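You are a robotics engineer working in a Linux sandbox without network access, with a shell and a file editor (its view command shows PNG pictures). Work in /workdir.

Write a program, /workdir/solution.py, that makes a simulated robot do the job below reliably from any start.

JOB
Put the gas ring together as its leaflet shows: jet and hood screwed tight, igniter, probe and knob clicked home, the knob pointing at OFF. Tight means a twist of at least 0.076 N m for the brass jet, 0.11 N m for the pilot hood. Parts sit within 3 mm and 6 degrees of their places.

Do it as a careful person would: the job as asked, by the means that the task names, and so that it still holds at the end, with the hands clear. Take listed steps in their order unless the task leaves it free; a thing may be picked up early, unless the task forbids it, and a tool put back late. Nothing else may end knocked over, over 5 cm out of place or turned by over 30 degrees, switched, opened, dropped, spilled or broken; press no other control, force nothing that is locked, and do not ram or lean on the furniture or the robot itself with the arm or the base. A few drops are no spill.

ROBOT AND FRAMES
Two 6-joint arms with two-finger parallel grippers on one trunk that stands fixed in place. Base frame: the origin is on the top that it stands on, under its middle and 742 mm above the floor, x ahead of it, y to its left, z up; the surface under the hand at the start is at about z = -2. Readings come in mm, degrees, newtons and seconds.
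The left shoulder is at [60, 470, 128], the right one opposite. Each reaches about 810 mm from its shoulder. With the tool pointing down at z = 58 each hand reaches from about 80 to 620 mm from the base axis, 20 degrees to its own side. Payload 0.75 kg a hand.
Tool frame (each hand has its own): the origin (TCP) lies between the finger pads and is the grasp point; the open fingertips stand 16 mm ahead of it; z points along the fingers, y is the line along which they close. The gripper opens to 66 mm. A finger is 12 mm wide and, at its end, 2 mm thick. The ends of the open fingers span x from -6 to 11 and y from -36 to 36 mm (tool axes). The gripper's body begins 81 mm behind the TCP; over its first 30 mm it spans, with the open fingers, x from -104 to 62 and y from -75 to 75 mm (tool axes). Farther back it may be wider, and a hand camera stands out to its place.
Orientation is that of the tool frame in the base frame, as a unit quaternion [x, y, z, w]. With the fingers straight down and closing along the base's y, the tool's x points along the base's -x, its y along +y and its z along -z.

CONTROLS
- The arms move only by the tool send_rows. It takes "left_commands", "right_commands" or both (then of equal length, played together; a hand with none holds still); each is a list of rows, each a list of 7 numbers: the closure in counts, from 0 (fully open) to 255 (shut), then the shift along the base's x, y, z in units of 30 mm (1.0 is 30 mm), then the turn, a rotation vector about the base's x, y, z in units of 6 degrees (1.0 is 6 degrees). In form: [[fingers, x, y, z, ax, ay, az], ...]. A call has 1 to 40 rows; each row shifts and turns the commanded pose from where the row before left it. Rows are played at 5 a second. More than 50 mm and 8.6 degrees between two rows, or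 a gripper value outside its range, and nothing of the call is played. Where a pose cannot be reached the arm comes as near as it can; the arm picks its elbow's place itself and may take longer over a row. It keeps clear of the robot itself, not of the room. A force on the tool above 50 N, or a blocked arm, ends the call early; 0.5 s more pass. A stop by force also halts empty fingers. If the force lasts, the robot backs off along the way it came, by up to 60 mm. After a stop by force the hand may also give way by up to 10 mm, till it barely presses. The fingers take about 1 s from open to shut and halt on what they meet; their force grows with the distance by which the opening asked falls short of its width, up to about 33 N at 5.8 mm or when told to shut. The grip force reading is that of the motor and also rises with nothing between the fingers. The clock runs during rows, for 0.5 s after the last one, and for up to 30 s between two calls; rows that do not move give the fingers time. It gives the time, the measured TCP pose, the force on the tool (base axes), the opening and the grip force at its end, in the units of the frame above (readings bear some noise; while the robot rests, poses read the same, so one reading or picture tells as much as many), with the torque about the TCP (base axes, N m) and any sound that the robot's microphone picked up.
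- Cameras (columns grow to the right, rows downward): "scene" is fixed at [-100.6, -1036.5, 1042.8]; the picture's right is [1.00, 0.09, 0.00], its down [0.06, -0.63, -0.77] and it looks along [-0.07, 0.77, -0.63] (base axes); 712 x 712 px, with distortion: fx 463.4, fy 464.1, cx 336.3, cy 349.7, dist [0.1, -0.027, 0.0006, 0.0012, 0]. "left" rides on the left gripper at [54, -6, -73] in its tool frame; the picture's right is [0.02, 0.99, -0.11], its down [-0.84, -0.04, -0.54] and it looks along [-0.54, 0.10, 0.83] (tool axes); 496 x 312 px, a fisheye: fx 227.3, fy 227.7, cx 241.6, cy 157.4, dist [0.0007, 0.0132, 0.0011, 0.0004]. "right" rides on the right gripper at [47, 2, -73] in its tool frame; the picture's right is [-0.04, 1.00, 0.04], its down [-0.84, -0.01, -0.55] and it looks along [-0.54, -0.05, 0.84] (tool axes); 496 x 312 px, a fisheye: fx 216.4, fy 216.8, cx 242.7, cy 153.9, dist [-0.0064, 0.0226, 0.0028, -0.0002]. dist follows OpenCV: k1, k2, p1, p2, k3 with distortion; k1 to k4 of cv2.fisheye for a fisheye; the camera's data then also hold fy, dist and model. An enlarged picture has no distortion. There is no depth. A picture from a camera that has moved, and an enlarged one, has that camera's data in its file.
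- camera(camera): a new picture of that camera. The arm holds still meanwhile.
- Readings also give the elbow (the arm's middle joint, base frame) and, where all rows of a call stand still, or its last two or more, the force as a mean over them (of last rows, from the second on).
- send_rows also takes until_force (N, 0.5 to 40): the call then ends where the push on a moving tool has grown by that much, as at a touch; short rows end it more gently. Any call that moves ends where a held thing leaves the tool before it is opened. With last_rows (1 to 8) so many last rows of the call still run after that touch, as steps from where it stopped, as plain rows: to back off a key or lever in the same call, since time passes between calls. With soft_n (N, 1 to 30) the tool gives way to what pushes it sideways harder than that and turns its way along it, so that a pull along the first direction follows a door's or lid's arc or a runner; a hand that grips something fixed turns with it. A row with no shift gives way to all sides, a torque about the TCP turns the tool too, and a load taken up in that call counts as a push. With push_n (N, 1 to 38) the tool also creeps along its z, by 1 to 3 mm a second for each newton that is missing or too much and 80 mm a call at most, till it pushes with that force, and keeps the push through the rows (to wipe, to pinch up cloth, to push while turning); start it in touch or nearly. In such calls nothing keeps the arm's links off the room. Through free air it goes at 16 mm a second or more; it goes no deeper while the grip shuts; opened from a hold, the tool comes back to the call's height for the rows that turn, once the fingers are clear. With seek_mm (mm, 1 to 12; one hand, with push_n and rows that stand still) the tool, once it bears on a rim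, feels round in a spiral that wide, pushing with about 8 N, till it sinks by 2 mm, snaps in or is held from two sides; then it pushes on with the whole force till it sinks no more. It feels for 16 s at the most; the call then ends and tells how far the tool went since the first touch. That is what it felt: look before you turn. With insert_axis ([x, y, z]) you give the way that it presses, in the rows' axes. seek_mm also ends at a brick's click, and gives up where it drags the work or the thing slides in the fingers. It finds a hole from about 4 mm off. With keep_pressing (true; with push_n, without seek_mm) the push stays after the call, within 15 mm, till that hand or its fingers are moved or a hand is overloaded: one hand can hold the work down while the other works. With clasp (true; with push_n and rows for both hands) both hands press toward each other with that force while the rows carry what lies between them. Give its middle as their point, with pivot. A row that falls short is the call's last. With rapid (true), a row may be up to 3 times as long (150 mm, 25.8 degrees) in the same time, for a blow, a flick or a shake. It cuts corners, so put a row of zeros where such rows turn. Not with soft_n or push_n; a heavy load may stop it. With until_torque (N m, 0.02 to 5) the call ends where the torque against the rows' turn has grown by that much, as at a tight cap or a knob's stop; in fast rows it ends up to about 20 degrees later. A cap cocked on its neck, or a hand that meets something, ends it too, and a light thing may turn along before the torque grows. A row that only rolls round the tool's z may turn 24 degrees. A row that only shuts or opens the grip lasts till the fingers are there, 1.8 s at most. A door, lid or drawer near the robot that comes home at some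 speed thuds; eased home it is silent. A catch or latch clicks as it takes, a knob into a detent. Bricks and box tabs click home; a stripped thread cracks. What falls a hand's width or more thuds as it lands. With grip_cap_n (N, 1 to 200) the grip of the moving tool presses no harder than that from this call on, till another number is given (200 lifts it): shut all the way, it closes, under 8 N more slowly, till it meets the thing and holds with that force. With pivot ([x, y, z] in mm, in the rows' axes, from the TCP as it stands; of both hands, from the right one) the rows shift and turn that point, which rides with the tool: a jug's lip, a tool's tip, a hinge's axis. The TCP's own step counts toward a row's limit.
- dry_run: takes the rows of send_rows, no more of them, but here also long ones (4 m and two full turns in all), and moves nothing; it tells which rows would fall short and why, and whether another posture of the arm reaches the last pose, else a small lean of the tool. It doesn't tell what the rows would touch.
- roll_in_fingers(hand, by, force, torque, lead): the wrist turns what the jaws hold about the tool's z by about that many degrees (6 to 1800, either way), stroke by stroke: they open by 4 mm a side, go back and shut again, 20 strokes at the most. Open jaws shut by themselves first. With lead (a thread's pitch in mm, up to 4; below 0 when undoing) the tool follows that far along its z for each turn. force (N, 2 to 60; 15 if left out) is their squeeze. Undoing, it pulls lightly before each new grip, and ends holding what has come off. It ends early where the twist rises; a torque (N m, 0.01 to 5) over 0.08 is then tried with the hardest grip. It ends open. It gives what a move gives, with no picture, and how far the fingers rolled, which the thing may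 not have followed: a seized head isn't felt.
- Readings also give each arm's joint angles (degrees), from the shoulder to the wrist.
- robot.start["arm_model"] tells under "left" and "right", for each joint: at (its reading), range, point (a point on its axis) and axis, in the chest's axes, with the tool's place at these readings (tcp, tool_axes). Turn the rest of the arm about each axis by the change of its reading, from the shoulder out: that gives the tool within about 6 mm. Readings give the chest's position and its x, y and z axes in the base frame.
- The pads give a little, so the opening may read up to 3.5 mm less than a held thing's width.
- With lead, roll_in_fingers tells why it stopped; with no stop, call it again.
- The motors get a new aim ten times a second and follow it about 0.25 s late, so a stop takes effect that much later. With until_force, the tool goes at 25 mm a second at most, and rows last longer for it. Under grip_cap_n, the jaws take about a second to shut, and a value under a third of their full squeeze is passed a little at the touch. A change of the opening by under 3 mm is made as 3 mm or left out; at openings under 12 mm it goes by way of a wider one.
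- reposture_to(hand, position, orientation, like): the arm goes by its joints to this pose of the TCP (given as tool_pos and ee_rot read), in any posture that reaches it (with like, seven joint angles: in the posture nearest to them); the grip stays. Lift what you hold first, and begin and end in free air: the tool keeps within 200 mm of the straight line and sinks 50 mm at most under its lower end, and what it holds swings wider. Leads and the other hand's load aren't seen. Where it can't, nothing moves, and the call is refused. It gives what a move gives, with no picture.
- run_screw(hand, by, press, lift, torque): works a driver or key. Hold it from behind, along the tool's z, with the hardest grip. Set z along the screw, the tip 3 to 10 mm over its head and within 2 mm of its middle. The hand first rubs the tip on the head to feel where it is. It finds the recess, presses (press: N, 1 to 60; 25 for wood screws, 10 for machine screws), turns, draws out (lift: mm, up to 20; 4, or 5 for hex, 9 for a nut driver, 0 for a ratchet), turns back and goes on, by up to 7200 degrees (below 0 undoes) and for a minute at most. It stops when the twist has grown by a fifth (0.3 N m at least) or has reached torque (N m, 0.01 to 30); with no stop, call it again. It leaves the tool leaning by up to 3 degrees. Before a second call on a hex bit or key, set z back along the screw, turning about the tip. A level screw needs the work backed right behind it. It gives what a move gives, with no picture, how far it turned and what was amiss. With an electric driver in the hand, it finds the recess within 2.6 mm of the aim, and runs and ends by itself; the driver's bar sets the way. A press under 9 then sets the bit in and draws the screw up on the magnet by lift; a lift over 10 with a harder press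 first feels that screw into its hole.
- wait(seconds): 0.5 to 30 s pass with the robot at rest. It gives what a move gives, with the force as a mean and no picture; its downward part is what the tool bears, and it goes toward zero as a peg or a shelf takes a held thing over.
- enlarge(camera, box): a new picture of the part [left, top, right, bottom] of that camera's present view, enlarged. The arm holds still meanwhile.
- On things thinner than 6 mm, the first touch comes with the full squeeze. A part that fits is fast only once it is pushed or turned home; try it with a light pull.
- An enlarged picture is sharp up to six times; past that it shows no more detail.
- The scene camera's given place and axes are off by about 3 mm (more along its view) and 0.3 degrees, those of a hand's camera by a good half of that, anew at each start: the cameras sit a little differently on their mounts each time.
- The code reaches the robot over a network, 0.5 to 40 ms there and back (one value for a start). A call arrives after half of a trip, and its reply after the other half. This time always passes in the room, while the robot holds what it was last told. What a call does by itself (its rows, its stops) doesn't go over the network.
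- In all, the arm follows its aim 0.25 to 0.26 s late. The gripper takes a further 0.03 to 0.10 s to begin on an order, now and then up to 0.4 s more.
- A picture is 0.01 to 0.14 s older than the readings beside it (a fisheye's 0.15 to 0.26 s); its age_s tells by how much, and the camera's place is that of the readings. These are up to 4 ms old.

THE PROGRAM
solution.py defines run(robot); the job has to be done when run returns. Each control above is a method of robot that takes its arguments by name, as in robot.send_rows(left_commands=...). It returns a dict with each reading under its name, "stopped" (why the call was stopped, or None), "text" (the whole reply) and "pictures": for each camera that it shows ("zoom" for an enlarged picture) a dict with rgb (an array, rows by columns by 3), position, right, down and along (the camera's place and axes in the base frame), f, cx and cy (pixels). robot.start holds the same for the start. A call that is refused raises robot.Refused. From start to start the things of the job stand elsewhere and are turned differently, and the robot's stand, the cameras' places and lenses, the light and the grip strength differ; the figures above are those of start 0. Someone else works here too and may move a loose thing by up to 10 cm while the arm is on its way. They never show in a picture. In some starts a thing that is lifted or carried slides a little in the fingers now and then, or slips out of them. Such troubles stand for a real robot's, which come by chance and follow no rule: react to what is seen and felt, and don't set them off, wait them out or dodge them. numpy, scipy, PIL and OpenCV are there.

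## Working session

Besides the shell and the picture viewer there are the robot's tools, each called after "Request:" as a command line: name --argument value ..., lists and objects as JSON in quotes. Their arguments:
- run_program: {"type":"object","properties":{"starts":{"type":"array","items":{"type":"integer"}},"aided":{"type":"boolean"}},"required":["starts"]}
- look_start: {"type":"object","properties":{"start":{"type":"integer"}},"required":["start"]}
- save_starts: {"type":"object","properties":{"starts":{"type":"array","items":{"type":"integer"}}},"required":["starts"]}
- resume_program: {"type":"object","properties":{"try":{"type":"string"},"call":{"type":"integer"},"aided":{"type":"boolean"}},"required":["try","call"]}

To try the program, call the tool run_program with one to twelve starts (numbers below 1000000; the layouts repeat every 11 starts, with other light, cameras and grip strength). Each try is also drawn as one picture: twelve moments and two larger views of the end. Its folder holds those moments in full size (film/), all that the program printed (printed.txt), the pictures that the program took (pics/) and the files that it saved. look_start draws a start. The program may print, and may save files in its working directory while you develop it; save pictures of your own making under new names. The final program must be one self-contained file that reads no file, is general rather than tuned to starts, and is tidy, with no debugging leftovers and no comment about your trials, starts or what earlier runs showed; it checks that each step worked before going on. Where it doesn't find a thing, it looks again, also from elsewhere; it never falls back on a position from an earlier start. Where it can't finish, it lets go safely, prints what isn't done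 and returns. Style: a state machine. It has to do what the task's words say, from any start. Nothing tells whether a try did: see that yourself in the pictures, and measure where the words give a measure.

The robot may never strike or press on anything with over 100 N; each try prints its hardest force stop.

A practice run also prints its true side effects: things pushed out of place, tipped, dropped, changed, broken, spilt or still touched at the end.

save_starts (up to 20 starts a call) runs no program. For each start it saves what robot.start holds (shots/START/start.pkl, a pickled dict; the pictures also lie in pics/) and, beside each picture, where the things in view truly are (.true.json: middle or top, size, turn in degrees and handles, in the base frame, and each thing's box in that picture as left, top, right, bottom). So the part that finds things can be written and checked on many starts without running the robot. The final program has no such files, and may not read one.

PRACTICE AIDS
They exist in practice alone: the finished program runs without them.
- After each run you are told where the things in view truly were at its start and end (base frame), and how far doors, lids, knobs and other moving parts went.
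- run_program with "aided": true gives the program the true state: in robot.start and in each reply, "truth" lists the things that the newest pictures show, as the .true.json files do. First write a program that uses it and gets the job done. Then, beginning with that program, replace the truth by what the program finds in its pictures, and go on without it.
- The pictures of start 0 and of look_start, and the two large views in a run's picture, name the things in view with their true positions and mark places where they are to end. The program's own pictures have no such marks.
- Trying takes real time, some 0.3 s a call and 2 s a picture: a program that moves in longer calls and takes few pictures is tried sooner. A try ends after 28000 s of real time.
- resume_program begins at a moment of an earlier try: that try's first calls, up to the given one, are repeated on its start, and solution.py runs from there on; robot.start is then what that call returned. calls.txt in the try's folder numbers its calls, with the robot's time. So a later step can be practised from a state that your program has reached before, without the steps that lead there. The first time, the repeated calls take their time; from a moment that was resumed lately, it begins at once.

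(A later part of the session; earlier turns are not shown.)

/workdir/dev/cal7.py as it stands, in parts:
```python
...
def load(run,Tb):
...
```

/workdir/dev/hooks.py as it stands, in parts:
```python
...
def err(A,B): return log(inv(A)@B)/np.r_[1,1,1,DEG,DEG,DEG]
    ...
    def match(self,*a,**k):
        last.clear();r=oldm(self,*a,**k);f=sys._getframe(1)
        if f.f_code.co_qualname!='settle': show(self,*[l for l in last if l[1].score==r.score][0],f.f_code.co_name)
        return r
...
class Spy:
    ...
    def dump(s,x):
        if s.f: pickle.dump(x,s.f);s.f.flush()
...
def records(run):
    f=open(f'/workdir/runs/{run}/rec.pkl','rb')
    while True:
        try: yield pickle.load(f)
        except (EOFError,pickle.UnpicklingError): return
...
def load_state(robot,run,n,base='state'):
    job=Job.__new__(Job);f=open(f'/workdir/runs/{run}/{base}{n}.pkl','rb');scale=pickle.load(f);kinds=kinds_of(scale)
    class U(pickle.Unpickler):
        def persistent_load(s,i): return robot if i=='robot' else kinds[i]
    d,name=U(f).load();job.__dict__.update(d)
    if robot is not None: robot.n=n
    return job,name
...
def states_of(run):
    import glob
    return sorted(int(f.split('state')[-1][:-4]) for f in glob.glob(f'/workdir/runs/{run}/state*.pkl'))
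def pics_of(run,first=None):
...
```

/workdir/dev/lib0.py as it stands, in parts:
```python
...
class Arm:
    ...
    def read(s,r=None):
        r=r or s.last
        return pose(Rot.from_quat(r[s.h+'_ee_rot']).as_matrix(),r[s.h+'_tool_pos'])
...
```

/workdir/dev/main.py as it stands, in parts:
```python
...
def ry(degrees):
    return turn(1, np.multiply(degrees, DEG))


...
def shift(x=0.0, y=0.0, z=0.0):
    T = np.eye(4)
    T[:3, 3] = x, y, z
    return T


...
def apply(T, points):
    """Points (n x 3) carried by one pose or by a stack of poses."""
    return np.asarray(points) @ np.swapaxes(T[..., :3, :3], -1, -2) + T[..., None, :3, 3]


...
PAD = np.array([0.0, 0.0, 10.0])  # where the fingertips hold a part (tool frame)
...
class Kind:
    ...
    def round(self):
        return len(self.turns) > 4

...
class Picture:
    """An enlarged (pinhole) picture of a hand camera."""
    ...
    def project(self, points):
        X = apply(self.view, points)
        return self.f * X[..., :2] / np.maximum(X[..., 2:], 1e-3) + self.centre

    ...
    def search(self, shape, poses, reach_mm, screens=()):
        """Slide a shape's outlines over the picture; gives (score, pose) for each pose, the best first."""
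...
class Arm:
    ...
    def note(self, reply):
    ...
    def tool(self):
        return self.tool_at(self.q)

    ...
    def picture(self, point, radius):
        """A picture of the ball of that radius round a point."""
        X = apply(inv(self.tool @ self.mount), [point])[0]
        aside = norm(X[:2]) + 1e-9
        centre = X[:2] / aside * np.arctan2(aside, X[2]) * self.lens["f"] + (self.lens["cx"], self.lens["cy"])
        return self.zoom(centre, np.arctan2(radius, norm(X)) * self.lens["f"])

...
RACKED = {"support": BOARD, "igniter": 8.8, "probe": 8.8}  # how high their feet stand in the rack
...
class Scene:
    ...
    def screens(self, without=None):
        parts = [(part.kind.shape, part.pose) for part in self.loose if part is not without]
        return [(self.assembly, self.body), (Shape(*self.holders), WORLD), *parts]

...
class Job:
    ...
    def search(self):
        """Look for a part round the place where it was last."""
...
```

```bash
cd /workdir; cat src/d_arm.py; cat dev/t50.py; cat dev/hooks.py | head -150
```

```text
# -------------------------------------------------------------------- arms

SLACK = np.array([0.2, 0.9, 0.45, 0.18, 0.28, 0.18]) * DEG  # half the joints' friction band
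STIFFNESS = np.array([100.0, 205, 200, 30, 100, 6]) * 1000  # N mm per radian
TOUCH = 9.5  # N: an upward force that the joints' friction does not explain
FULL_GRIP = 200  # N: lifts the cap on the grip
# Points on the hand, and how far the robot keeps them from its mast's axis.
BUMPERS = np.array([(0, -34, -9, 70), (0, 34, -9, 70), (0, -63, -101, 44), (0, 63, -101, 44), (-87, 0, -159, 40), (0, 0, -124, 73)])


class Arm:
    """One arm with its gripper and camera.

    q holds the joint angles as read, aim those that are commanded.  The true
    angles differ from q by constant offsets, which calibration finds.
    """

    def __init__(self, robot, side):
        self.robot, self.side = robot, side
        start = robot.start
        self.shoulder = np.add(start["arm_model"][side]["point"][1], np.round(start["chest position"]))
        self.offsets, self.stand = np.zeros(6), np.eye(4)
        self.mounts_read = []
        self.calm = True
        self.closure, self.grip = 0.0, FULL_GRIP
        self.snaps = 0  # parts that were heard to snap in while this arm moved, less those heard to pop out
        self.note(start)
        self.aim = self.q
        self.lens = start["pictures"][side]
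        self.mount = self.given_mount = inv(self.tool) @ camera_pose(self.lens)

    def note(self, reply):
        T = shift(*reply[self.side + "_tool_pos"])
        T[:3, :3] = Rotation.from_quat(reply[self.side + "_ee_rot"]).as_matrix()
        self.q = solve(self.shoulder, T)
        self.width = reply[self.side + "_width"]
        self.force = np.array(reply[self.side + "_ft_force"])
        self.twist = -T[:3, 2] @ reply[self.side + "_ft_torque"]  # against a clockwise roll
        heard = reply["text"].partition("heard:")[2]
        self.snaps += heard.count("snap") - heard.count("pop")

    def tool_at(self, q):
        return self.stand @ links(self.shoulder, q + self.offsets)[1]

    @property
    def tool(self):
        return self.tool_at(self.q)

    def joints(self, T):
        return solve(self.shoulder, inv(self.stand) @ T) - self.offsets

    def strain(self, T):
        """A cost of tool poses: infinite out of reach, high near the joints' limits, the mast or the shoulder."""
        q, foot = self.joints(T), self.shoulder[:2]
        out = (T[..., :3, 3] - HAND * T[..., :3, 2])[..., :2] - foot
        along = np.clip(-out @ foot / (out * out).sum(-1), 0, 1)
        forearm = norm(foot + along[..., None] * out, axis=-1, keepdims=True) - 60
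        points = apply(links(self.shoulder, q)[1], BUMPERS[:, :3])[..., :2]
        hand = (np.minimum(norm(points, axis=-1), norm(points - foot, axis=-1) - 78) - BUMPERS[:, 3]).min(-1, keepdims=True)
        room = np.concatenate([np.minimum(q - LOWER_LIMITS, UPPER_LIMITS - q) / DEG, forearm / 2, hand], -1)
        squeeze = np.clip(1 - room / 15, 0, 1)
        return np.where(room.min(-1) < 0, np.inf, (squeeze + 2 * squeeze ** 3).sum(-1))

    def zoom(self, centre, half):
        """A picture of a square of the camera's view."""
        if not self.calm:
            self.note(self.robot.wait(seconds=0.5))
            self.calm = True
        size = np.array(self.lens["rgb"].shape[1::-1])
        half = np.clip(half, 42, size[1] / 2)
        centre = np.clip(centre, half, size - half)
        data = self.robot.enlarge(camera=self.side, box=np.r_[centre - half, centre + half].tolist())["pictures"]["zoom"]
        self.mounts_read.append(log(inv(links(self.shoulder, self.q)[1]) @ camera_pose(data)))
        return Picture(data, self)

    def picture(self, point, radius):
        """A picture of the ball of that radius round a point."""
        X = apply(inv(self.tool @ self.mount), [point])[0]
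        aside = norm(X[:2]) + 1e-9
        centre = X[:2] / aside * np.arctan2(aside, X[2]) * self.lens["f"] + (self.lens["cx"], self.lens["cy"])
        return self.zoom(centre, np.arctan2(radius, norm(X)) * self.lens["f"])

    def panorama(self):
        """A wide picture, and overlapping sharper ones of what lies beyond the fingertips."""
        return [self.zoom((self.lens["cx"] + aside, 0), half) for aside, half in ((0, np.inf), (-95, 72), (0, 88), (95, 72))]

    def command(self, aim):
        """The pose to command so that the arm sags to these joint angles."""
        reach = norm((links(self.shoulder, aim)[1] @ shift(z=-130))[:2, 3] - self.shoulder[:2])
        return links(self.shoulder, aim - np.array([0, reach / 310, 0.4, 0, 0, 0]) * DEG)[1]

    def play(self, aims, grip=FULL_GRIP):
        """Command these joint angles one after the other."""
        rows = []
        for aim in aims:
            A, B = self.command(self.aim), self.command(aim)
            step = np.r_[(B - A)[:3, 3] / 30, log(B @ inv(A))[3:] / (6 * DEG)]
            n = int(max(norm(step[:3]) / 1.65, norm(step[3:]) / 1.42)) + 1
            rows += [[self.closure, *(step / n).round(5).tolist()]] * n
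            self.aim = aim
        for i in range(0, len(rows), 40):
            options = {} if grip == self.grip else {"grip_cap_n": grip}
            reply = self.robot.send_rows(**{self.side + "_commands": rows[i:i + 40]}, **options)
            self.grip = grip
            self.note(reply)
            self.calm = False
            if reply["stopped"]:
                self.aim = self.q
                raise Trouble(f"the {self.side} arm was stopped: {reply['stopped']}")

    def rest(self):
        self.play([self.aim])

    def set_jaws(self, opening):
        self.closure = float(np.clip(255 * (1 - opening / 66), 0, 255))

    def jaws(self, opening):
        self.set_jaws(opening)
        self.rest()

    def follow(self, path):
        """Go through joint angles in free air, leading each joint by its friction."""
        aims, start, q, lead = [], self.q, self.q, np.clip(self.aim - self.q, -SLACK, SLACK)
        for goal in path:
            lead = np.clip(lead + 5 * (goal - q), -SLACK, SLACK)
            aims.append(goal + lead)
            q = goal
        self.play(aims + aims[-1:])
        dragged = (abs(lead) >= SLACK) & (abs(self.q - start) > SLACK)
        self.aim = self.q + np.where(dragged, lead, np.clip(self.aim - self.q, -SLACK, SLACK))

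    def line(self, start, end, pace):
        """Joint angles along a straight line between two tool poses."""
        move = log(inv(start) @ end)
        n = int(max(norm(move[:3]) / pace, norm(move[3:]) / (8 * DEG))) + 1
        return self.joints(np.array([start @ exp(move * k / n) for k in range(1, n + 1)]))

    def glide(self, T, pace=15):
        self.follow(self.line(self.tool, T, pace))

    def joint_step(self, step, twist=np.zeros(3), tip=PAD):
        """The change of the joints that shifts the tool and turns it about the point tip (tool frame)."""
        J = jacobian(self.shoulder, self.q + self.offsets)
        return np.linalg.solve(J, np.r_[step - np.cross(twist, self.tool[:3, :3] @ tip), twist])

    def error(self, goal, tip):
        """The way from the point tip (tool frame) to its place at a tool pose."""
        return (goal - self.tool)[:3] @ np.r_[tip, 1]

    def reversal(self, way):
        """What takes the load off the joints and carries them through their friction, if going that way turns them back."""
        lead, change = self.aim - self.q, self.joint_step(30 * way)
        return (lead @ change < 0) * (np.clip(np.clip(lead, -SLACK, SLACK) + change, -0.8 * SLACK, 0.8 * SLACK) - lead)

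    def creep(self, goal, way, tip, pace=(2, 10), gain=0.5, lag=22.0):
        """Go along the unit vector way to a tool pose in short steps that keep the point tip on its line.

        Ends early where the hand bears on something or lags that far behind.  Gives the distance that is left.
        """
        behind, error, lead = 0.0, self.error(goal, tip), self.reversal(way)
        while error @ way > 0.6 and behind < lag and (self.force[2] < TOUCH or way[2] > 0):
            left = error @ way
            step = min(np.clip(0.35 * left, *pace), max(left, 1.0))
            twist = 0.7 * gain * log(goal @ inv(self.tool))[3:]
            self.play([self.aim + lead + self.joint_step(gain * (error - left * way) + step * way, twist, tip)])
            error, lead = self.error(goal, tip), 0
            behind = max(0.0, behind + step - 1.3 * (left - error @ way))
        return error @ way

    def centre(self, goal, tip):
        """Bring the point tip right over its place, without going down."""
        for _ in range(6):
            error = self.error(goal, tip) * (1, 1, 0)
            if norm(error) < 0.55 or self.force[2] > TOUCH:
                break
            self.play([self.aim + self.joint_step(0.55 * error)])

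    def flex(self, force, tip=PAD):
        """How far the command must shift for the point tip to push harder by that force."""
        J = jacobian(self.shoulder, self.q)
        return np.r_[force, np.cross(self.tool[:3, :3] @ tip, force)] @ J / STIFFNESS

    def press(self, newtons):
        self.play([self.aim + self.flex(-newtons * UP)])

    def wiggle(self, degrees, tip):
        """Twist to and fro about the upright through the point tip, which takes the friction out of a close fit."""
        axis = shift(*apply(self.tool, [tip])[0])
        path = self.joints(axis @ rz(degrees * np.array([1, 2, 1, 0, -1, -2, -1, 0]) / 2) @ inv(axis) @ self.tool)
        self.play(np.clip(path, LOWER_LIMITS - 5 * DEG, UPPER_LIMITS + 5 * DEG) + self.aim - self.q)

    def lower(self, goal, tip, slack, catch, degrees, firmer):
        """Creep down to within slack of a pose.

        Where the point tip sticks no farther than catch from its line, it is pushed
        toward that and wiggled, and each time pressed down by firmer newtons more.
        """
        sideways, snaps = np.zeros(6), self.snaps
        for _ in range(6):
            if self.creep(goal, -UP, tip, (2, 3.5), 0.3) < slack:
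                break
            error = self.error(goal, tip) * (1, 1, 0)
            print("   stuck", self.error(goal, tip), self.force)  #DBG
            if norm(error) > catch or self.snaps != snaps:
                break
            push = self.flex(0.9 * error / max(norm(error), 0.8), tip)
            sideways += push
            self.play([self.aim + push + self.flex(-firmer * UP) * (self.force[2] < 17)])
            self.wiggle(degrees, tip)
        if sideways.any():
            self.play([self.aim - sideways])
            self.creep(goal, -UP, tip, (2, 3.5), 0.3)

    def unload(self):
        for _ in range(6):
            if self.force[2] < 8:
                break
            self.press(0.6 * (3 - self.force[2]))

    def roll(self, degrees, grip=FULL_GRIP):
        """Turn the wrist alone; clockwise, as seen along the fingers, is above 0."""
        steps = np.linspace(0, degrees * DEG, int(abs(degrees) / 8.2) + 2)[1:]
        self.play(self.aim + steps[:, None] * np.eye(6)[5], grip)
from cases import *
ims=[]
for n in (263,287,668):
    job,_=load_state(None,'042_start69',n,'stock');sc=job.scene;k=sc.kinds['igniter'];ps=job.pictures
    pose=shift(329,-152.8,30.9-k.shape.middle[2]);print(n,len(ps),pose[2,3]-sc.table)
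    for p in (best_pictures(ps,apply(pose,k.shape.corners),4)*2)[:4]:
        start = p.search(k.shape, [pose], 5, sc.screens())[0][1]
        scr=sc.screens((sc.parts('igniter')+[None])[0])
        start = p.search(k.shape, [pose], 5, scr)[0][1]
        fit = p.fit(k.shape, pose, spread(pose, (5, 5, 0.5), (0.5, 0.5, 5)), start, scr, 6)
        halo = p.halo(apply(fit.pose, k.shape.corners))
        print('  ',round(p.detail(apply(pose,k.shape.corners)),1),round(fit.score,2),fit.samples,p.shows(apply(pose,k.core),scr).mean().round(2),p.share(k.colour, apply(fit.pose, k.core)).round(2),[p.share(c,halo).round(2) for c in grounds_at(8)])
        P=apply(pose,[k.shape.middle])[0];u=p.project(P[None])[0];r=40*p.f/apply(p.view,[P])[0,2]
        M=np.array([[170/r,0,170-u[0]*170/r],[0,170/r,170-u[1]*170/r]]);ims.append(cv2.warpAffine(draw(p,k.shape,fit.pose,scr,p.rgb.copy(),(255,0,0)),M,(340,340)))
grid(ims,4)
import sys,pickle,os,re,time,traceback,json
sys.path.insert(0,'/workdir/dev')
import main
from main import *
np.set_printoptions(precision=2,suppress=True,linewidth=200)
N=[0]
def draw(pic,shape,pose,screens=(),im=None,col=(0,255,255)):
    if im is None: im=np.ascontiguousarray((255*(pic.rgb/255)**.6).astype(np.uint8))
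    P,u,n=pic.samples(shape,pose,screens);t=n[:,::-1]*(1,-1)
    for a,b in zip(u-1.5*t,u+1.5*t): cv2.line(im,tuple(np.round(a*16).astype(int)),tuple(np.round(b*16).astype(int)),col,1,cv2.LINE_AA,4)
    return im
def err(A,B): return log(inv(A)@B)/np.r_[1,1,1,DEG,DEG,DEG]
main.err=err
def hook_fits():
    old=Picture.fit;oldm=Picture.match;last=[]
    def show(self,shape,r,screens,who):
        im=draw(self,shape,r.pose,screens);N[0]+=1
        cv2.putText(im,'%d %s %.2f'%(N[0],who,r.score),(4,22),0,.8,(255,255,0),2)
        cv2.imwrite('fit%03d.jpg'%N[0],im[...,::-1]);print('#%d'%N[0],end='')
    def fit(self,shape,prior,cov,start=None,screens=(),*a,**k):
        r=old(self,shape,prior,cov,start,screens,*a,**k);who=sys._getframe(1).f_code.co_name
        if who=='match': last.append((shape,r,screens))
        elif who.startswith('see') or who=='find_body_again': show(self,shape,r,screens,who)
        return r
    def match(self,*a,**k):
        last.clear();r=oldm(self,*a,**k);f=sys._getframe(1)
        if f.f_code.co_qualname!='settle': show(self,*[l for l in last if l[1].score==r.score][0],f.f_code.co_name)
        return r
    Picture.fit=fit;Picture.match=match
Picture.__getstate__=lambda s:{k:v for k,v in s.__dict__.items() if k not in('edge_maps','tints','clear')}
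NAMES={'air collar':('collar',18.6),'burner dish':('dish',11.2),'burner cross':('cross',21.3),'burner head':('head',8.9),'pan support':('support',43.5),'brass jet':('jet',7.5),'pilot hood':('hood',6.9),'spark igniter':('igniter',26.7),'flame probe':('probe',26.7),'gas knob':('knob',10.9)}
def truth_of(start):
    import glob
    seen={}
    for f in glob.glob(f'/workdir/shots/{start}/pics/*.true.json'):
        d=json.load(open(f));d=d if isinstance(d,list) else d.get('things',d)
        for t in d: seen[(t['name'],tuple(round(x) for x in t['centre']))]=t
    return list(seen.values())
def load_truth(job,things,parts=True):
    for t in things:
        T=shift(*t['centre'])@rz(t['yaw']);s=job.scale
        if t['name']=='gas ring body':
            if not parts: job.body=T@shift(-32.6,-7.5,-27.1)
        elif t['name'] in NAMES and parts:
            n,h=NAMES[t['name']];job.loose.append(Part(job.kinds[n],T@shift(20.6*s*(n=='support'),0,-h*s)@rz(90*(n=='knob'))))
def extra(r):
    return [l for l in r['text'].split('\n') if not re.match('(time|left_|right_|chest|left joints|right joints)',l)]
class Spy:
    def __init__(s,robot,keep=True):
        s.r=robot;s.start=robot.start;s.Refused=robot.Refused;s.n=0;s.last=robot.start;s.f=open('rec.pkl','wb') if keep else None;s.dump(('start',{},robot.start))
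    def dump(s,x):
        if s.f: pickle.dump(x,s.f);s.f.flush()
    def __getattr__(s,name):
        def call(**k):
            r=getattr(s.r,name)(**k);s.n+=1;s.dump((name,k,r))
            if name!='enlarge':
                s.last=r;e=extra(r)
                if e: print('      [%d %s]'%(s.n,name),e)
            return r
        return call
def records(run):
    f=open(f'/workdir/runs/{run}/rec.pkl','rb')
    while True:
        try: yield pickle.load(f)
        except (EOFError,pickle.UnpicklingError): return
class Replay:
    Refused=RuntimeError
    def __init__(s,run): s.it=records(run);s.start=next(s.it)[2];s.n=0
    def __getattr__(s,name):
        def call(**k):
            n,_,r=next(s.it);s.n+=1;assert n==name,(n,name,s.n)
            return r
        return call
def which(robot):
    for s in range(20):
        d=pickle.load(open(f'/workdir/shots/{s}/start.pkl','rb'))
        if norm(np.subtract(d['left_tool_pos'],robot.start['left_tool_pos']))<1: return s
def quiet(f):
    def run(robot):
        out=sys.stdout;sys.stdout=open('log.txt','w',buffering=1)
        try: f(robot)
        except SystemError: print('\n-')
        except Exception: traceback.print_exc(file=sys.stdout)
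        sys.stdout=out;print(''.join(l[:200] for l in open('log.txt').readlines()[-2:]))
    return run
class P(pickle.Pickler):
    def persistent_id(s,o):
        if type(o) in(float,int,str,tuple): return None
        if isinstance(o,(Spy,Replay)): return 'robot'
        if isinstance(o,Kind): return o.name
def save_state(job,state,n):
    d=dict(job.__dict__)
    if state.__name__ not in('take_stock','calibrate'): d['pictures']=[]
    with open('state%d.pkl'%n,'wb') as f:
        pickle.dump(job.scene.scale,f);P(f).dump((d,state.__name__))
    if d['pictures']: os.link('state%d.pkl'%n,'stock%d.pkl'%n);os.remove('state%d.pkl'%n)
def load_state(robot,run,n,base='state'):
    job=Job.__new__(Job);f=open(f'/workdir/runs/{run}/{base}{n}.pkl','rb');scale=pickle.load(f);kinds=kinds_of(scale)
    class U(pickle.Unpickler):
        def persistent_load(s,i): return robot if i=='robot' else kinds[i]
    d,name=U(f).load();job.__dict__.update(d)
    if robot is not None: robot.n=n
    return job,name
kinds_of=cache(make_kinds)
T0=time.time()
def trace(job,state):
    r=job.robot;print('>',state.__name__,r.n,r.last['time'],round(time.time()-T0));save_state(job,state,r.n)
    if UNTIL[0](job,state): raise SystemError('until')
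UNTIL=[lambda job,state:False]
Job.trace=trace
def states_of(run):
    import glob
    return sorted(int(f.split('state')[-1][:-4]) for f in glob.glob(f'/workdir/runs/{run}/state*.pkl'))
def pics_of(run,first=None):
    S=states_of(run);n0=S[0] if first is None else first;job=None
    for i,(name,k,r) in enumerate(records(run)):
        n=n0+i
        if name=='enlarge' and job:
            yield n,state,job,Picture(r['pictures']['zoom'],job.arms[k['camera']=='right'])
        elif job:
            for a in job.arms: a.note(r)
        if n in S: job,state=load_state(None,run,n)
def ortho(p,T,half,res=.1):
    a=np.arange(-half,half,res);X,Y=np.meshgrid(a,-a)
    u=p.project(apply(T,np.stack([X,Y,0*X],-1).reshape(-1,3))).reshape(len(a),len(a),2).astype(np.float32)
    return cv2.remap(p.rgb,u,None,cv2.INTER_LINEAR)
def grid(ims,cols,out='/workdir/pics/m.png',size=None):
    if size: ims=[cv2.resize(i,(size,size*i.shape[0]//i.shape[1]),interpolation=cv2.INTER_AREA) for i in ims]
    ims=list(ims)+[0*ims[0]]*(-len(ims)%cols)
    cv2.imwrite(out,np.vstack([np.hstack(ims[i:i+cols]) for i in range(0,len(ims),cols)])[...,::-1])

FIRST=[None]
Job.first_state=lambda job,state:getattr(job,FIRST[0]) if FIRST[0] else state
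def resumed(robot,run,n):
    base='state' if os.path.exists(f'/workdir/runs/{run}/state{n}.pkl') else 'stock'
    job,FIRST[0]=load_state(Spy(robot),run,n,base)
    job.scene.set_scale(job.scene.scale);upgrade(job)
    for p in job.scene.loose:
        p.kind=job.scene.kinds[p.kind.name]
        if p.penalties.shape[1]!=len(p.kind.grasps): p.penalties=np.zeros((2,len(p.kind.grasps)))
        p.__dict__.setdefault('fast',False)
    return job
def upgrade(job):
    sc=job.scene
    if not isinstance(sc.__dict__.get('strays'),dict): sc.strays={}
    sc.__dict__.setdefault('ruled_out',[]);sc.__dict__.setdefault('holders',[]);job.__dict__.setdefault('surveyed',False)
    for p in sc.loose+[job.part]*(job.part is not None): p.__dict__.setdefault('tumbled',False);p.__dict__.setdefault('examined',False)
def hook_skips(names=()):
    old=Job.finish
    Scene.todo=property(lambda s:[i for i in range(len(STEPS)) if STEPS[i].name not in names and i not in s.mounted and i not in s.__dict__.get('skipped',())])
```

```bash
cd /workdir; ls runs | tail -15; ls runs/042_start73 | head -20; cat tools/ev.py; cat tools/sc.py; cat tools/se.py; cat dev/full.py
```

```text
042_start71
042_start72
042_start73
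loose0.pkl
loose1.pkl
loose10.pkl
loose13.pkl
loose16.pkl
loose18.pkl
loose3.pkl
loose4.pkl
loose6.pkl
loose8.pkl
loose9.pkl
probe.npy
calls.txt
film
film.png
fit001.jpg
fit002.jpg
fit003.jpg
fit004.jpg
fit005.jpg
fit006.jpg
fit007.jpg
fit008.jpg
fit009.jpg
fit010.jpg
fit011.jpg
fit012.jpg
fit013.jpg
fit014.jpg
fit015.jpg
fit016.jpg
fit017.jpg
import sys,re
for r in sys.argv[1:]:
    print('==',r);last='';name='';tries=0
    for l in open(f'/workdir/runs/{r}/log.txt'):
        l=re.sub(r' +',' ',l.rstrip())
        if l.startswith('> '):
            last=l.split()[2]
            if l.split()[1] in('search','recover','survey','repair','examine_'): print(l.split()[1],last,end='; ')
            if l.split()[1]=='seat': tries=0
        elif l.startswith('PLAN'):
            w=l.split();print(('\n'+w[1]+':' if w[1]!=name else ''),f'{w[5]}{w[4]}>{w[7][:2]}{w[8][0]}/{w[10]}',end=' ');name=w[1]
        elif l.startswith(' SEAT'):
            tries+=1
            if tries>1: print(f'try{tries}@{last}',end=' ')
        elif l.startswith(' CHECK'): print('ok',end=' ')
        elif 'out of reach' in l: print('R:'+re.search(r'\(row \d+: (.{0,28})',l)[1][-9:],end=' ')
        elif re.match(r'[a-z_]+: |DROP|SKIP| settled|Traceback|\w+Error',l) or re.match(r' \[\d+ ',l) and "['heard: snap']" not in l: print('{'+l.strip()[:90]+'}',end=' ')
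    print()
import sys,re,collections,numpy as np
D=collections.defaultdict(list)
for f in sys.argv[1:]:
    name=None
    for l in open(f):
        l=re.sub(r'#\d+','',l);w=l.split()
        if not w: continue
        if w[0]=='PLAN': name=w[1]
        if w[0]=='>': st=w[1]
        if w[0] in('part','held','base'): D[w[0]+('/check' if st=='check' and w[0]=='part' else ''),name].append(float(w[1]))
        if w[0]=='body' and w[1]!='again': D['body',name].append(float(w[1]))
        if w[0]=='found' and name is None: D['found',w[1]].append(float(w[2]))
for k in sorted(D): v=np.sort(D[k]);print(k,len(v),'med',np.median(v).round(2),v[:7])
import sys,re,collections,numpy as np
D=collections.defaultdict(list)
for f in sys.argv[1:]:
    L=open(f).readlines()
    for l,n in zip(L,L[1:]):
        m=re.search(r'SEAT (\w+) \[(.*)\]',l)
        if m: D[m[1],n.startswith('> fasten') or n.startswith('> release')].append(list(map(float,m[2].split())))
for k in sorted(D): v=np.sort(D[k],0);print(k,len(v),'aside',v[-4:,0],'high',v[:3,1],v[-3:,1],'tilt',v[-3:,2])
import sys; sys.path.insert(0,'/workdir/dev')
from hooks import *
RESUME=[];REAL=6500;DROPS=lambda name:{'head':.35,'support':.45,'dish':.3}.get(name,.6)
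@quiet
def run(robot):
    hook_fits();t0=robot.start['time'];UNTIL[0]=lambda job,state:job.robot.last['time']>LIMIT+t0 or time.time()-T0>REAL
    print(os.getcwd());s=int((re.findall(r'start(\d+)',os.getcwd()) or [0])[0])
    if 1000<=s<2000 and t0<1: hook_drops(np.random.default_rng(s),DROPS);main.MAX_TROUBLES=99
    if 1000<=s<2000: hook_skips()
    if 2000<=s<3000:
        hook_skips(('jet','igniter','probe','hood','knob'));main.MAX_TROUBLES=99
        if t0<1: hook_drops(np.random.default_rng(s),lambda name:name=='support')
    if t0>1:
        def gap(rn):
            L=[l.split() for l in open(f'/workdir/runs/{rn[0]}/log.txt') if l.startswith('> ')]
            return min(abs(float(l[3])-t0) for l in L if int(l[2])==rn[1])
        resumed(robot,*min(RESUME,key=gap)).run()
    else: Job(Spy(robot)).run()
```

```bash
cd /workdir; python3 - <<'E'
import re,glob,numpy as np
for f in sorted(glob.glob('runs/0[34]*/log.txt')):
    name=None;L=open(f).readlines()
    for i,l in enumerate(L):
        w=re.sub(r'#\d+','',l).split()
        if not w: continue
        if w[0]=='PLAN': name=w[1]
        if w[0]=='>': st=w[1]
        m=re.search(r'held ([\d.]+) ([\d.]+) \[(.*)\]',l)
        if m and f>'runs/038':
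            v=np.array(list(map(float,m[3].split())))
            if np.linalg.norm(v[:3])>5 or abs(v[4])>6: print(f[5:-8],name,st,l.split()[0],m[1],v.round(1))
E
```

```text
038_start40 support seat #169 0.54 [-0.7  0.9 -0.3 -0.1 10.6  0.5]
038_start40 support seat #171 0.41 [-6.  -0.3  5.   0.3  1.4 -0.7]
038_start41 dish take #47 0.47 [ 9.7 -0.8  2.6  3.2 -3.   0. ]
038_start41 dish carry #49 0.8 [-0.7 -1.  -2.6 -1.9  6.2  0. ]
038_start43 support seat #142 0.64 [ 1.8 -0.1  5.  -0.6 -0.6  0. ]
038_start43 support seat #144 0.61 [-4.   0.  -3.6 -0.2 -0.3  0. ]
038_start43 knob seat #177 0.56 [-1.1  0.1 -0.3  1.9 12.1  5.2]
038_start45 dish carry #53 0.79 [  1.2   0.2  -0.3   1.6 -20.    0. ]
038_start46 dish take #47 0.48 [ 8.4 -0.6  1.8  3.5  0.   0. ]
038_start49 probe seat #47 0.68 [-0.1 -0.1 -0.9  0.8 10.7 -0.3]
038_start49 dish take #60 0.77 [ 6.5 -0.3  0.2  0.   0.3 -0. ]
038_start49 support take #160 0.71 [-1.7 -0.1  4.8  0.4  0.2  0.3]
039_start40 support seat #216 0.7 [ 0.7 -0.   2.   0.4 10.  -0. ]
039_start40 support lift #250 0.74 [-4.3  0.   3.3 -0.1 -0.5  0. ]
039_start41 probe seat #37 0.67 [ 0.2 -0.1  0.2 -1.   8.6 -0.2]
039_start41 dish take #52 0.8 [ 7.9 -1.   0.2  0.   0.1  0. ]
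039_start41 support lift #1704 0.76 [ 1.8 -0.4  6.5  0.1 -0.7 -0.1]
039_start53 dish carry #58 0.76 [-0.4 -0.4  7.6  5.4  2.3 -0. ]
039_start53 support seat #2387 0.73 [-0.   0.1  4.2  0.4 14.3  0. ]
039_start53 support seat #2395 0.75 [ 1.  -0.  -1.7 -0.2 11.4  0.2]
039_start53 support seat #2404 0.77 [-0.2  0.1 -1.5  1.1  8.1 -1. ]
039_start53 support seat #2570 0.74 [ 0.8  0.1 -1.4 -0.4 11.4  0.1]
039_start54 support take #252 0.73 [-4.  -0.1  4.1  0.6 -2.6  0. ]
039_start56 dish carry #56 0.77 [ -0.2   0.5  -0.1   1.3 -17.2   0.1]
039_start56 support take #190 0.65 [-3.2 -0.1  2.7 -0.6 -6.   0.4]
039_start57 support lift #165 0.77 [ 1.   0.1 13.9 -0.4  1.5  0.7]
039_start57 support lift #202 0.62 [ 3.9 -0.9  1.2  0.9  7.3  0.6]
039_start58 dish take #51 0.56 [ 6.3 -0.6  1.8 -0.5 -1.6 -0. ]
039_start58 support take #131 0.68 [-1.7  0.1  5.6  0.4  2.1  0.9]
039_start58 support carry #151 0.77 [-3.4  0.4  4.8 -0.2  2.7  0.5]
039_start58 support take #469 0.65 [ 1.4  0.2  9.7  0.5 -4.   0.5]
039_start58 support carry #470 0.76 [ 6.8  0.   6.   0.  -8.7 -0.2]
039_start58 support take #475 0.75 [  2.9   0.2   4.8   0.2 -10.7   0.2]
039_start59 dish take #56 0.77 [ 6.7 -0.6 -0.   0.5  0.2  0. ]
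040_start2003 dish carry #13 0.8 [  2.7  -0.1   4.3   2.  -22.   -0.2]
040_start2004 support take #146 0.69 [-1.4 -0.1  5.   0.5  0.7 -0. ]
040_start2005 dish take #11 0.47 [ 9.1 -0.5  1.8  3.4 -4.  -0. ]
040_start2005 dish take #12 0.57 [ 0.4 -0.4  1.   0.7  8.8  0.6]
040_start2006 dish take #11 0.78 [ 6.1 -1.   0.4 -0.1  0.  -0. ]
040_start2006 support lift #65 0.71 [ 2.3 -0.4 -2.4  0.5  7.3  0.1]
040_start2007 support take #107 0.69 [-4.7 -0.   4.5  0.  -3.   0.1]
040_start2011 support take #92 0.71 [-3.1  0.3  4.5  0.2 -2.6  0.3]
042_start64 dish take #56 0.59 [ 5.1 -0.9  1.4 -0.6  1.3 -0. ]
042_start67 igniter seat #32 0.52 [ 3.  -0.2 -0.9  0.9  7.9  0. ]
042_start67 dish carry #61 0.32 [  8.4  -0.8   8.2   4.4 -30.4  -0.2]
042_start67 dish recover #62 0.33 [  4.    0.5   9.3   6.4 -20.   -0.1]
042_start67 support take #207 0.63 [-4.8  0.   4.3  0.1 -8.4 -0.9]
042_start67 support lift #208 0.72 [ 1.4  0.  -1.8 -0.3  6.8  0.8]
042_start68 dish take #46 0.79 [ 5.6 -0.9  0.   0.2  0.1 -0. ]
042_start70 dish take #71 0.79 [ 9.5 -0.8  0.5 -0.2  0.1 -0. ]
042_start70 support seat #167 0.72 [-0.4  0.   1.2  0.  -7.1 -0.1]
042_start71 dish take #54 0.78 [ 5.1 -0.8 -0.  -0.  -0.1  0. ]
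042_start72 collar seat #41 0.68 [  0.5  -0.   -1.6  -1.1 -11.8  -0.3]
042_start73 dish take #55 0.66 [ 7.6 -0.5  0.2  0.6 -0.7 -0. ]
042_start73 support take #150 0.74 [-4.  -0.   3.7  0.6 -2.4  0.5]
042_start73 support seat #171 0.71 [-2.5  0.6 19.3  0.6 13.8 -0.5]
042_start73 support lift #239 0.75 [-7.   0.1 19.3 -0.  28.2 -0. ]
042_start73 support carry #287 0.72 [ 0.3 -0.   2.  -0.4 42.  -0.2]
```

```bash
cd /workdir; grep -n -B14 -A14 '#171' runs/042_start73/log.txt | cut -c1-170
```

```text
547-> plan 1477 1497.2 2199
548-PLAN support 11 cost 8.3 R to 11 True lean 36 [ 340.13 -166.87    6.68] [290.05  98.96  28.05]
549-> approach 1477 1497.2 2202
550-#166   part 0.68 1.0 [-0.89 -0.25 -0.19 -0.22 -0.1   0.06]
551-#167   part 0.75 1.0 [-2.33 -0.07 -0.37  0.05  1.4  -0.02]
552-> take 1484 1505.3 2208
553-   at part -0.4 [-2.26 -0.84  0.4   0.35 -0.05  0.08] [-2.6 -3.   2.6]
554-#168   held 0.77 9.0 [ 0.18 -0.2   0.96 -0.07  1.13 -0.11]
555-> lift 1494 1512.7 2216
556-   socket [0.63 0.57] [ 0.4  1.3 -7.6]
557-#169   held 0.74 9.0 [-0.26  0.11  0.    0.06 -0.37 -0.03]
558-> carry 1510 1524.5 2233
559-#170   held 0.74 9.0 [ 0.61 -0.   -1.25 -0.14 -1.31  0.11]
560-> seat 1514 1535.1 2243
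561:#171   held 0.71 9.0 [-2.53  0.63 19.26  0.58 13.81 -0.53]
562-#172   body 0.64 [-0.55  0.51  0.75  0.04 -0.01 -0.21]
563-   base 0.76 [-0.15 -0.31 -0.01  0.    0.    0.16]
564-   entry [-0.16  0.35 16.95  0.03  0.13  0.01] [11.1 19.   0.5]
565-   stuck [-1.12 -1.06 -9.65] [-3.9 -7.3 -2.1]
566-   stuck [ 0.53 -2.22 -6.42] [ 5.3  9.2 15.3]
567-   down [ 3.83  0.77 -7.66 -0.   -0.52 -0.11] [2.2 3.9 2. ] 2
568-#173   held 0.71 9.0 [-1.49  0.43  0.37  0.21 -4.28 -0.08]
569-   SEAT support [ 9.63 -9.99  4.75  0.01]
570-> fasten 1555 1570.6 2299
571-> release 1555 1570.6 2299
572-> check 1563 1578.4 2304
573-#174   body 0.55 [ 0.76  0.52 -1.06 -0.04  0.09 -0.07]
574-   base 0.64 [-0.49 -0.81  0.15  0.02 -0.05  0.07]
575-#175   part 0.31 0.93 [ 0.12  0.02  1.1  -0.49 -0.91 -0.99]
```

```bash
cd /workdir; grep -n -B6 -A10 -E '#239|#287' runs/042_start73/log.txt | cut -c1-150; cat tools/f.py; python3 tools/f.py 042_start73 170 171 238 239 286 287
```

```text
626-#237   part 0.68 1.0 [-0.15  1.2  -0.14  0.61 -0.14 -0.03]
627-> take 1717 1828.3 2777
628-   at part -0.1 [-1.11 -0.42  0.1   0.24 -0.04  0.33] [-4.3 -3.   1.6]
629-#238   held 0.72 9.0 [-0.15 -0.16  0.99  0.25  0.74  0.2 ]
630-> lift 1727 1835.6 2784
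631-   socket [0.93 0.82] [ 4.   3.  -5.8]
632:#239   held 0.75 9.0 [-7.    0.13 19.34 -0.03 28.25 -0.03]
633-> carry 1749 1852.7 2801
634-> seat 1751 1857.2 2805
635-#240   held 0.7 9.0 [-0.04 -0.2  -0.04 -0.03  0.24  0.13]
636-#241   body 0.46 [ 0.92  0.86  0.13 -0.01  0.06  0.56]
637-   base 0.48 [-0.26  1.37  0.01  0.    0.01 -0.08]
638-seat: the support did not go into its seat
639-> recover 1757 1862.1 2811
640-   guess [1.39 0.69 1.  ] [225.24 179.14  -4.14]
641-#242   body again 0.69 [-1.31 -1.57  0.72 -0.   -0.14 -0.46]
642-> carry 1761 1867.5 2838
--
705-#285   part 0.77 0.29 [-0.   -0.17  0.2  -0.08  0.01 -0.31]
706-> take 1973 2140.7 3145
707-   at part -0.5 [ 0.86  0.54  0.46 -0.14  0.21  0.21] [1.3 3.5 2.8]
708-#286   held 0.72 14.7 [-0.23 -0.02  0.21  0.32 -0.54  0.26]
709-> lift 1982 2147.3 3154
710-> carry 1990 2154.9 3165
711:#287   held 0.72 14.7 [ 0.26 -0.02  2.04 -0.44 41.99 -0.18]
712-> set_down 1995 2165.9 3178
713-#288   held 0.79 14.7 [ 0.15  0.05 -0.39 -0.21  0.5   0.05]
714-   set [ 0.57  3.4  -0.57 -0.08 -0.07  0.22] [-3.3 -6.   8. ]
715-> release 2006 2174.0 3185
716-> search 2013 2179.2 3188
717-> take_stock 2036 2205.2 3208
718-   found support 1.51 [189.36 -74.96   0.76] [-0.    1.   -0.05] True
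719-> examine 2036 2205.2 3221
720-#289#290#291#292#293#294#295#296#297#298#299#300#301#302#303   settled support 0.77 [189.63 -73.54  -0.52] [-0.01  1.    0.  ] -1.3
721-   found support 0.77 [189.63 -73.54  -0.52] [-0.01  1.    0.  ] False
import sys; sys.path.insert(0,'/workdir/dev')
import cv2,numpy as np
a=sys.argv[1:];ims=[cv2.imread('/workdir/runs/%s/fit%03d.jpg'%(a[0],int(i))) for i in a[1:]]
s=496 if len(ims)<4 else 400;c=min(len(ims),3 if len(ims) in(5,6,9) else 4)
ims=[cv2.resize(i,(s,s),interpolation=cv2.INTER_AREA) for i in ims];ims+=[0*ims[0]]*(-len(ims)%c)
cv2.imwrite('/workdir/pics/m.png',np.vstack([np.hstack(ims[i:i+c]) for i in range(0,len(ims),c)]))
```

View /workdir/pics/m.png

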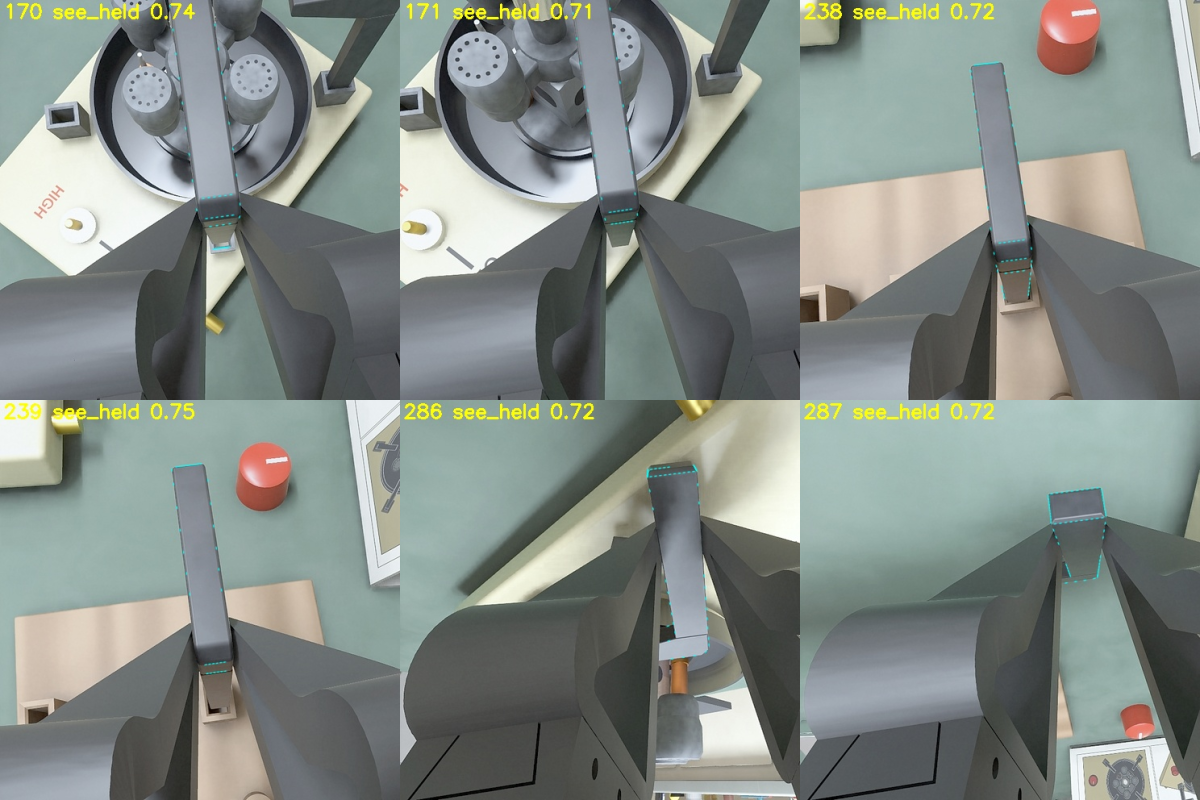

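```bash
cd /workdir/dev; cat > t60.py <<'E'
from hooks import *
import sys
def trial(job,picture):
    kind=job.part.kind;pads = picture.tool @ shift(*PAD)
    angles = np.arange(0, 36 if kind.name in RACKED else 24, 130 / kind.shape.radius)
    guesses = [swing @ shift(z=-slide) @ picture.tool @ inv(job.grasp)
               for slide in np.arange(0, job.leeway, 4) for swing in pads @ ry(np.r_[angles, -angles[1:]]) @ inv(pads)]
    fits=[];old=Picture.fit
    def fit(s,*a,**k):
        r=old(s,*a,**k);fits.append(r);return r
    Picture.fit=fit
    best=picture.match(kind, guesses, 8, (2, 0.7, 1), (0.6,2.5,0.6), pads, job.scene.screens(job.part))
    Picture.fit=old
    E=[err(inv(f.pose)@pads,job.grasp@shift(*PAD)) for f in fits]
    return best,[(f.score,f.samples,e) for f,e in zip(fits,E)]
out=[]
for run in sys.argv[1:]:
    for n,state,job,p in pics_of(run):
        if job.part is None or job.part.kind.name!='support' or job.grasp is None or state not in('lift','carry','seat','set_down'): continue
        job.arm=p.arm
        P=apply(p.tool@inv(job.grasp),[job.part.kind.shape.middle]);u=p.project(P)[0]
        r=(job.part.kind.shape.radius+14)
        if norm(u-np.array(p.rgb.shape[1::-1])/2)>150 or p.f>330: continue
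        best,F=trial(job,p)
        a=max(F[:2],key=lambda x:x[0]);b=max(F[2:],key=lambda x:x[0])
        print(run,n,state,round(p.f),'first %.2f %d'%a[:2],a[2][[0,2,4]],'other %.2f %d'%b[:2],b[2][[0,2,4]],flush=True)
        out.append((run,n,state,F))
        if best.score>.35: job.grasp=inv(best.pose)@p.tool
pickle.dump(out,open('/tmp/held_%s.pkl'%sys.argv[1],'wb'))
E
timeout 400 python3 t60.py 042_start73 | head -60
```

```text
042_start73 1517 seat 328 first 0.65 48 [-1.29  2.97 -0.99] other 0.71 32 [-2.53 19.26 13.81]
042_start73 1994 carry 321 first 0.62 64 [-1.38  1.03 36.09] other 0.72 63 [ 0.26  2.04 41.99]
042_start73 2084 carry 308 first 0.71 75 [ 0.14 -0.09 -0.3 ] other 0.72 76 [ 0.    0.43 -0.5 ]
042_start73 2088 seat 308 first 0.71 75 [0.01 0.09 0.01] other 0.73 76 [ 0.03  0.14 -0.01]
042_start73 2113 seat 308 first 0.67 59 [-0.4  -0.53 -1.2 ] other 0.70 60 [-0.55  0.04 -1.23]
```

```bash
cd /workdir/dev; python3 - <<'E'
s=open('t60.py').read()
i=s.index('out=[]')
s=s[:i]+'''def held_pics(run):
    S=states_of(run);job=None
    for n,(name,k,r) in enumerate(records(run)):
        if name=='enlarge' and job and job.grasp is not None and job.part.kind.name=='support':
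            a=job.arm;kind=job.part.kind
            X=apply(inv(a.tool@a.mount),apply(job.held_pose,[kind.shape.middle]))[0];aside=norm(X[:2])
            c=X[:2]/aside*np.arctan2(aside,X[2])*a.lens['f']+(a.lens['cx'],a.lens['cy'])
            size=np.array(a.lens['rgb'].shape[1::-1]);h=np.clip(np.arctan2(kind.shape.radius+14,norm(X))*a.lens['f'],42,size[1]/2);c=np.clip(c,h,size-h)
            if abs(np.r_[c-h,c+h]-k['box']).max()<4: yield n,state,job,Picture(r['pictures']['zoom'],a)
        elif job and name!='enlarge':
            for a in job.arms: a.note(r)
        if n in S: job,state=load_state(None,run,n)
if __name__=='__main__':
  out=[]
  for run in sys.argv[1:]:
    for n,state,job,p in held_pics(run):
        best,F=trial(job,p)
        a=max(F[:2],key=lambda x:x[0]);b=max(F[2:],key=lambda x:x[0])
        far=[f for f in F[2:] if abs(f[2][2])>6 or abs(f[2][4])>7];c=max(far,key=lambda x:x[0]) if far else (0,0,np.zeros(6))
        print(run[-2:],n,state,'first %.2f %d'%a[:2],a[2][[0,2,4]].round(1),'other %.2f %d'%b[:2],b[2][[0,2,4]].round(1),'far %.2f %d'%c[:2],c[2][[0,2,4]].round(0),flush=True)
        out.append((run,n,state,F))
        if best.score>.35: job.grasp=inv(best.pose)@p.tool
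  pickle.dump(out,open('/tmp/held_%s.pkl'%sys.argv[1],'wb'))
'''
open('t60.py','w').write(s)
E
(timeout 500 python3 t60.py 042_start73 042_start64 042_start65 042_start66 042_start67 > /tmp/h1.txt &
timeout 500 python3 t60.py 042_start68 042_start70 042_start71 042_start72 > /tmp/h2.txt; wait); wc -l /tmp/h?.txt; python3 - <<'E'
import pickle,glob,numpy as np
np.set_printoptions(precision=1,suppress=True)
for f in glob.glob('/tmp/held_*.pkl'):
    for run,n,st,F in pickle.load(open(f,'rb')):
        a=max(F[:2],key=lambda x:x[0]);far=[f for f in F if abs(f[2][2])>5 or abs(f[2][4])>6];near=[f for f in F if not(abs(f[2][2])>5 or abs(f[2][4])>6)]
        c=max(far,key=lambda x:x[0]) if far else (0,0,np.zeros(6));b=max(near,key=lambda x:x[0]) if near else (0,0,np.zeros(6))
        if c[0]>b[0]-.04: print(run[-2:],n,st,'first %.2f %d'%a[:2],a[2][[0,2,4]],'near %.2f %d'%b[:2],b[2][[0,2,4]],'far %.2f %d'%c[:2],c[2][[0,2,4]])
E
```

```text
  123 /tmp/h1.txt
   94 /tmp/h2.txt
  217 total
73 1510 lift first 0.74 44 [-0.3  0.  -0.4] near 0.74 44 [-0.3 -0.  -0.4] far 0.74 44 [-1.2 11.3  5.6]
73 1517 seat first 0.65 48 [-1.3  3.  -1. ] near 0.69 50 [-2.2  4.4 -1.2] far 0.71 32 [-2.5 19.3 13.8]
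73 1744 lift first 0.71 70 [-0.2  0.7  0.6] near 0.73 66 [-0.8  3.   1.8] far 0.75 37 [-7.  19.3 28.2]
73 1856 carry first 0.74 78 [ 0.4  0.3 -0.7] near 0.75 79 [ 0.4  0.3 -0.7] far 0.74 47 [-3.1 14.  16.2]
73 1901 seat first 0.72 74 [ 0.  -0.9 -1.9] near 0.73 72 [-0.1 -0.6 -1.7] far 0.73 56 [-4.2 14.7 15.6]
73 1994 carry first 0.62 64 [-1.4  1.  36.1] near 0.29 68 [-6.6 -4.3  5.6] far 0.72 63 [ 0.3  2.  42. ]
67 1414 seat first 0.69 76 [ 1.  -0.8  1. ] near 0.69 77 [ 1.  -0.9  1.1] far 0.67 53 [-12.6  11.4 -18.7]
67 1512 seat first 0.65 75 [ 0.1 -0.2 -0.2] near 0.67 76 [-1.4  0.7 -1. ] far 0.65 71 [-5.7  5.1 -9. ]
67 1582 lift first 0.72 72 [-0.5  0.3 -0.4] near 0.72 72 [-0.5  0.3 -0.4] far 0.69 68 [-7.7  3.7 -6. ]
67 1611 seat first 0.72 61 [-2.1  0.9 -3. ] near 0.72 61 [-2.1  0.9 -3. ] far 0.68 52 [ 0.8  0.6 -6.4]
67 1687 lift first 0.60 96 [ 1.6 -1.9  1.7] near 0.65 98 [ 0.6 -0.9  5.8] far 0.72 99 [ 1.4 -1.8  6.8]
70 1537 carry first 0.70 59 [ 1.1 -0.7  1.2] near 0.70 59 [ 1.1 -0.7  1.2] far 0.66 43 [ -7.9   3.8 -12.5]
70 1541 seat first 0.71 56 [-4.2  1.9 -3.2] near 0.71 56 [-3.8  1.9 -3.7] far 0.72 56 [-0.3  1.2 -7.1]
71 1643 seat first 0.65 59 [-0.6 -1.  -3.8] near 0.65 60 [-0.7 -1.2 -4.1] far 0.65 72 [-1.9 -2.6 -6.6]
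```

```bash
cd /workdir/dev; cat > t61.py <<'E'
from t60 import *
rng=np.random.default_rng(1);out=[]
for run in sys.argv[1:]:
    for j,(n,state,job,p) in enumerate(held_pics(run)):
        if state not in('carry','seat') or j%2 or (run[-2:]=='73' and (1516<n<1600 or 1740<n<2000)): continue
        job.grasp=true=inv(trial(job,p)[0].pose)@p.tool;pads=p.tool@shift(*PAD)
        for slide,swing in ((rng.uniform(4,20),rng.uniform(-2,2)),(rng.uniform(0,12),rng.uniform(6,20)*rng.choice([-1,1]))):
            job.grasp=inv(shift(z=slide)@pads@ry(swing)@inv(pads)@p.tool@inv(true))@p.tool
            g0=p.tool@inv(job.grasp);rec=[];old=Picture.fit
            def fit(s,shape,prior,*a,**k):
                r=old(s,shape,prior,*a,**k);rec.append((r.score,r.samples,norm((prior-g0)[:3,3]),err(p.tool@inv(true),r.pose)));return r
            Picture.fit=fit;trial(job,p);Picture.fit=old
            out.append((run,n,slide,swing,rec))
        job.grasp=true
pickle.dump(out,open('/tmp/slip_%s.pkl'%sys.argv[1],'wb'))
E
(timeout 560 python3 t61.py 042_start73 042_start64 042_start65 042_start67 &
timeout 560 python3 t61.py 042_start68 042_start70 042_start71 042_start72; wait); cat > t62.py <<'E'
import pickle,glob,numpy as np
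D=sum((pickle.load(open(f,'rb')) for f in glob.glob('/tmp/slip_*.pkl')),[])
rules={'old':lambda k,s,n,j:s-.03*(k>1),'jump':lambda k,s,n,j:s-(k>1)*(.025+min(.003*j,.07)),'jump2':lambda k,s,n,j:s-(k>1)*(.02+min(.002*j,.05)),
'samples':lambda k,s,n,j:s-.03*(k>1)+.15*np.log(n+1),'both':lambda k,s,n,j:s-(k>1)*(.02+min(.001*j,.03))+.15*np.log(n+1),'n25':lambda k,s,n,j:(s-.03*(k>1))*n/(n+15)}
for name,r in rules.items():
    E=np.array([max(enumerate(rec),key=lambda x:r(x[0],*x[1][:3]))[1][3] for *_,rec in D])
    print(name,len(E),'x>2:',(abs(E[:,0])>2).sum(),'x>5:',(abs(E[:,0])>5).sum(),'z>4:',(abs(E[:,2])>4).sum(),'z>8:',(abs(E[:,2])>8).sum(),'a>5',(abs(E[:,4])>5).sum())
E
python3 t62.py
```

```text
old 96 x>2: 1 x>5: 0 z>4: 0 z>8: 0 a>5 0
jump 96 x>2: 3 x>5: 0 z>4: 0 z>8: 0 a>5 0
jump2 96 x>2: 2 x>5: 0 z>4: 0 z>8: 0 a>5 0
samples 96 x>2: 1 x>5: 0 z>4: 0 z>8: 0 a>5 0
both 96 x>2: 2 x>5: 0 z>4: 0 z>8: 0 a>5 0
n25 96 x>2: 2 x>5: 0 z>4: 0 z>8: 0 a>5 0
```

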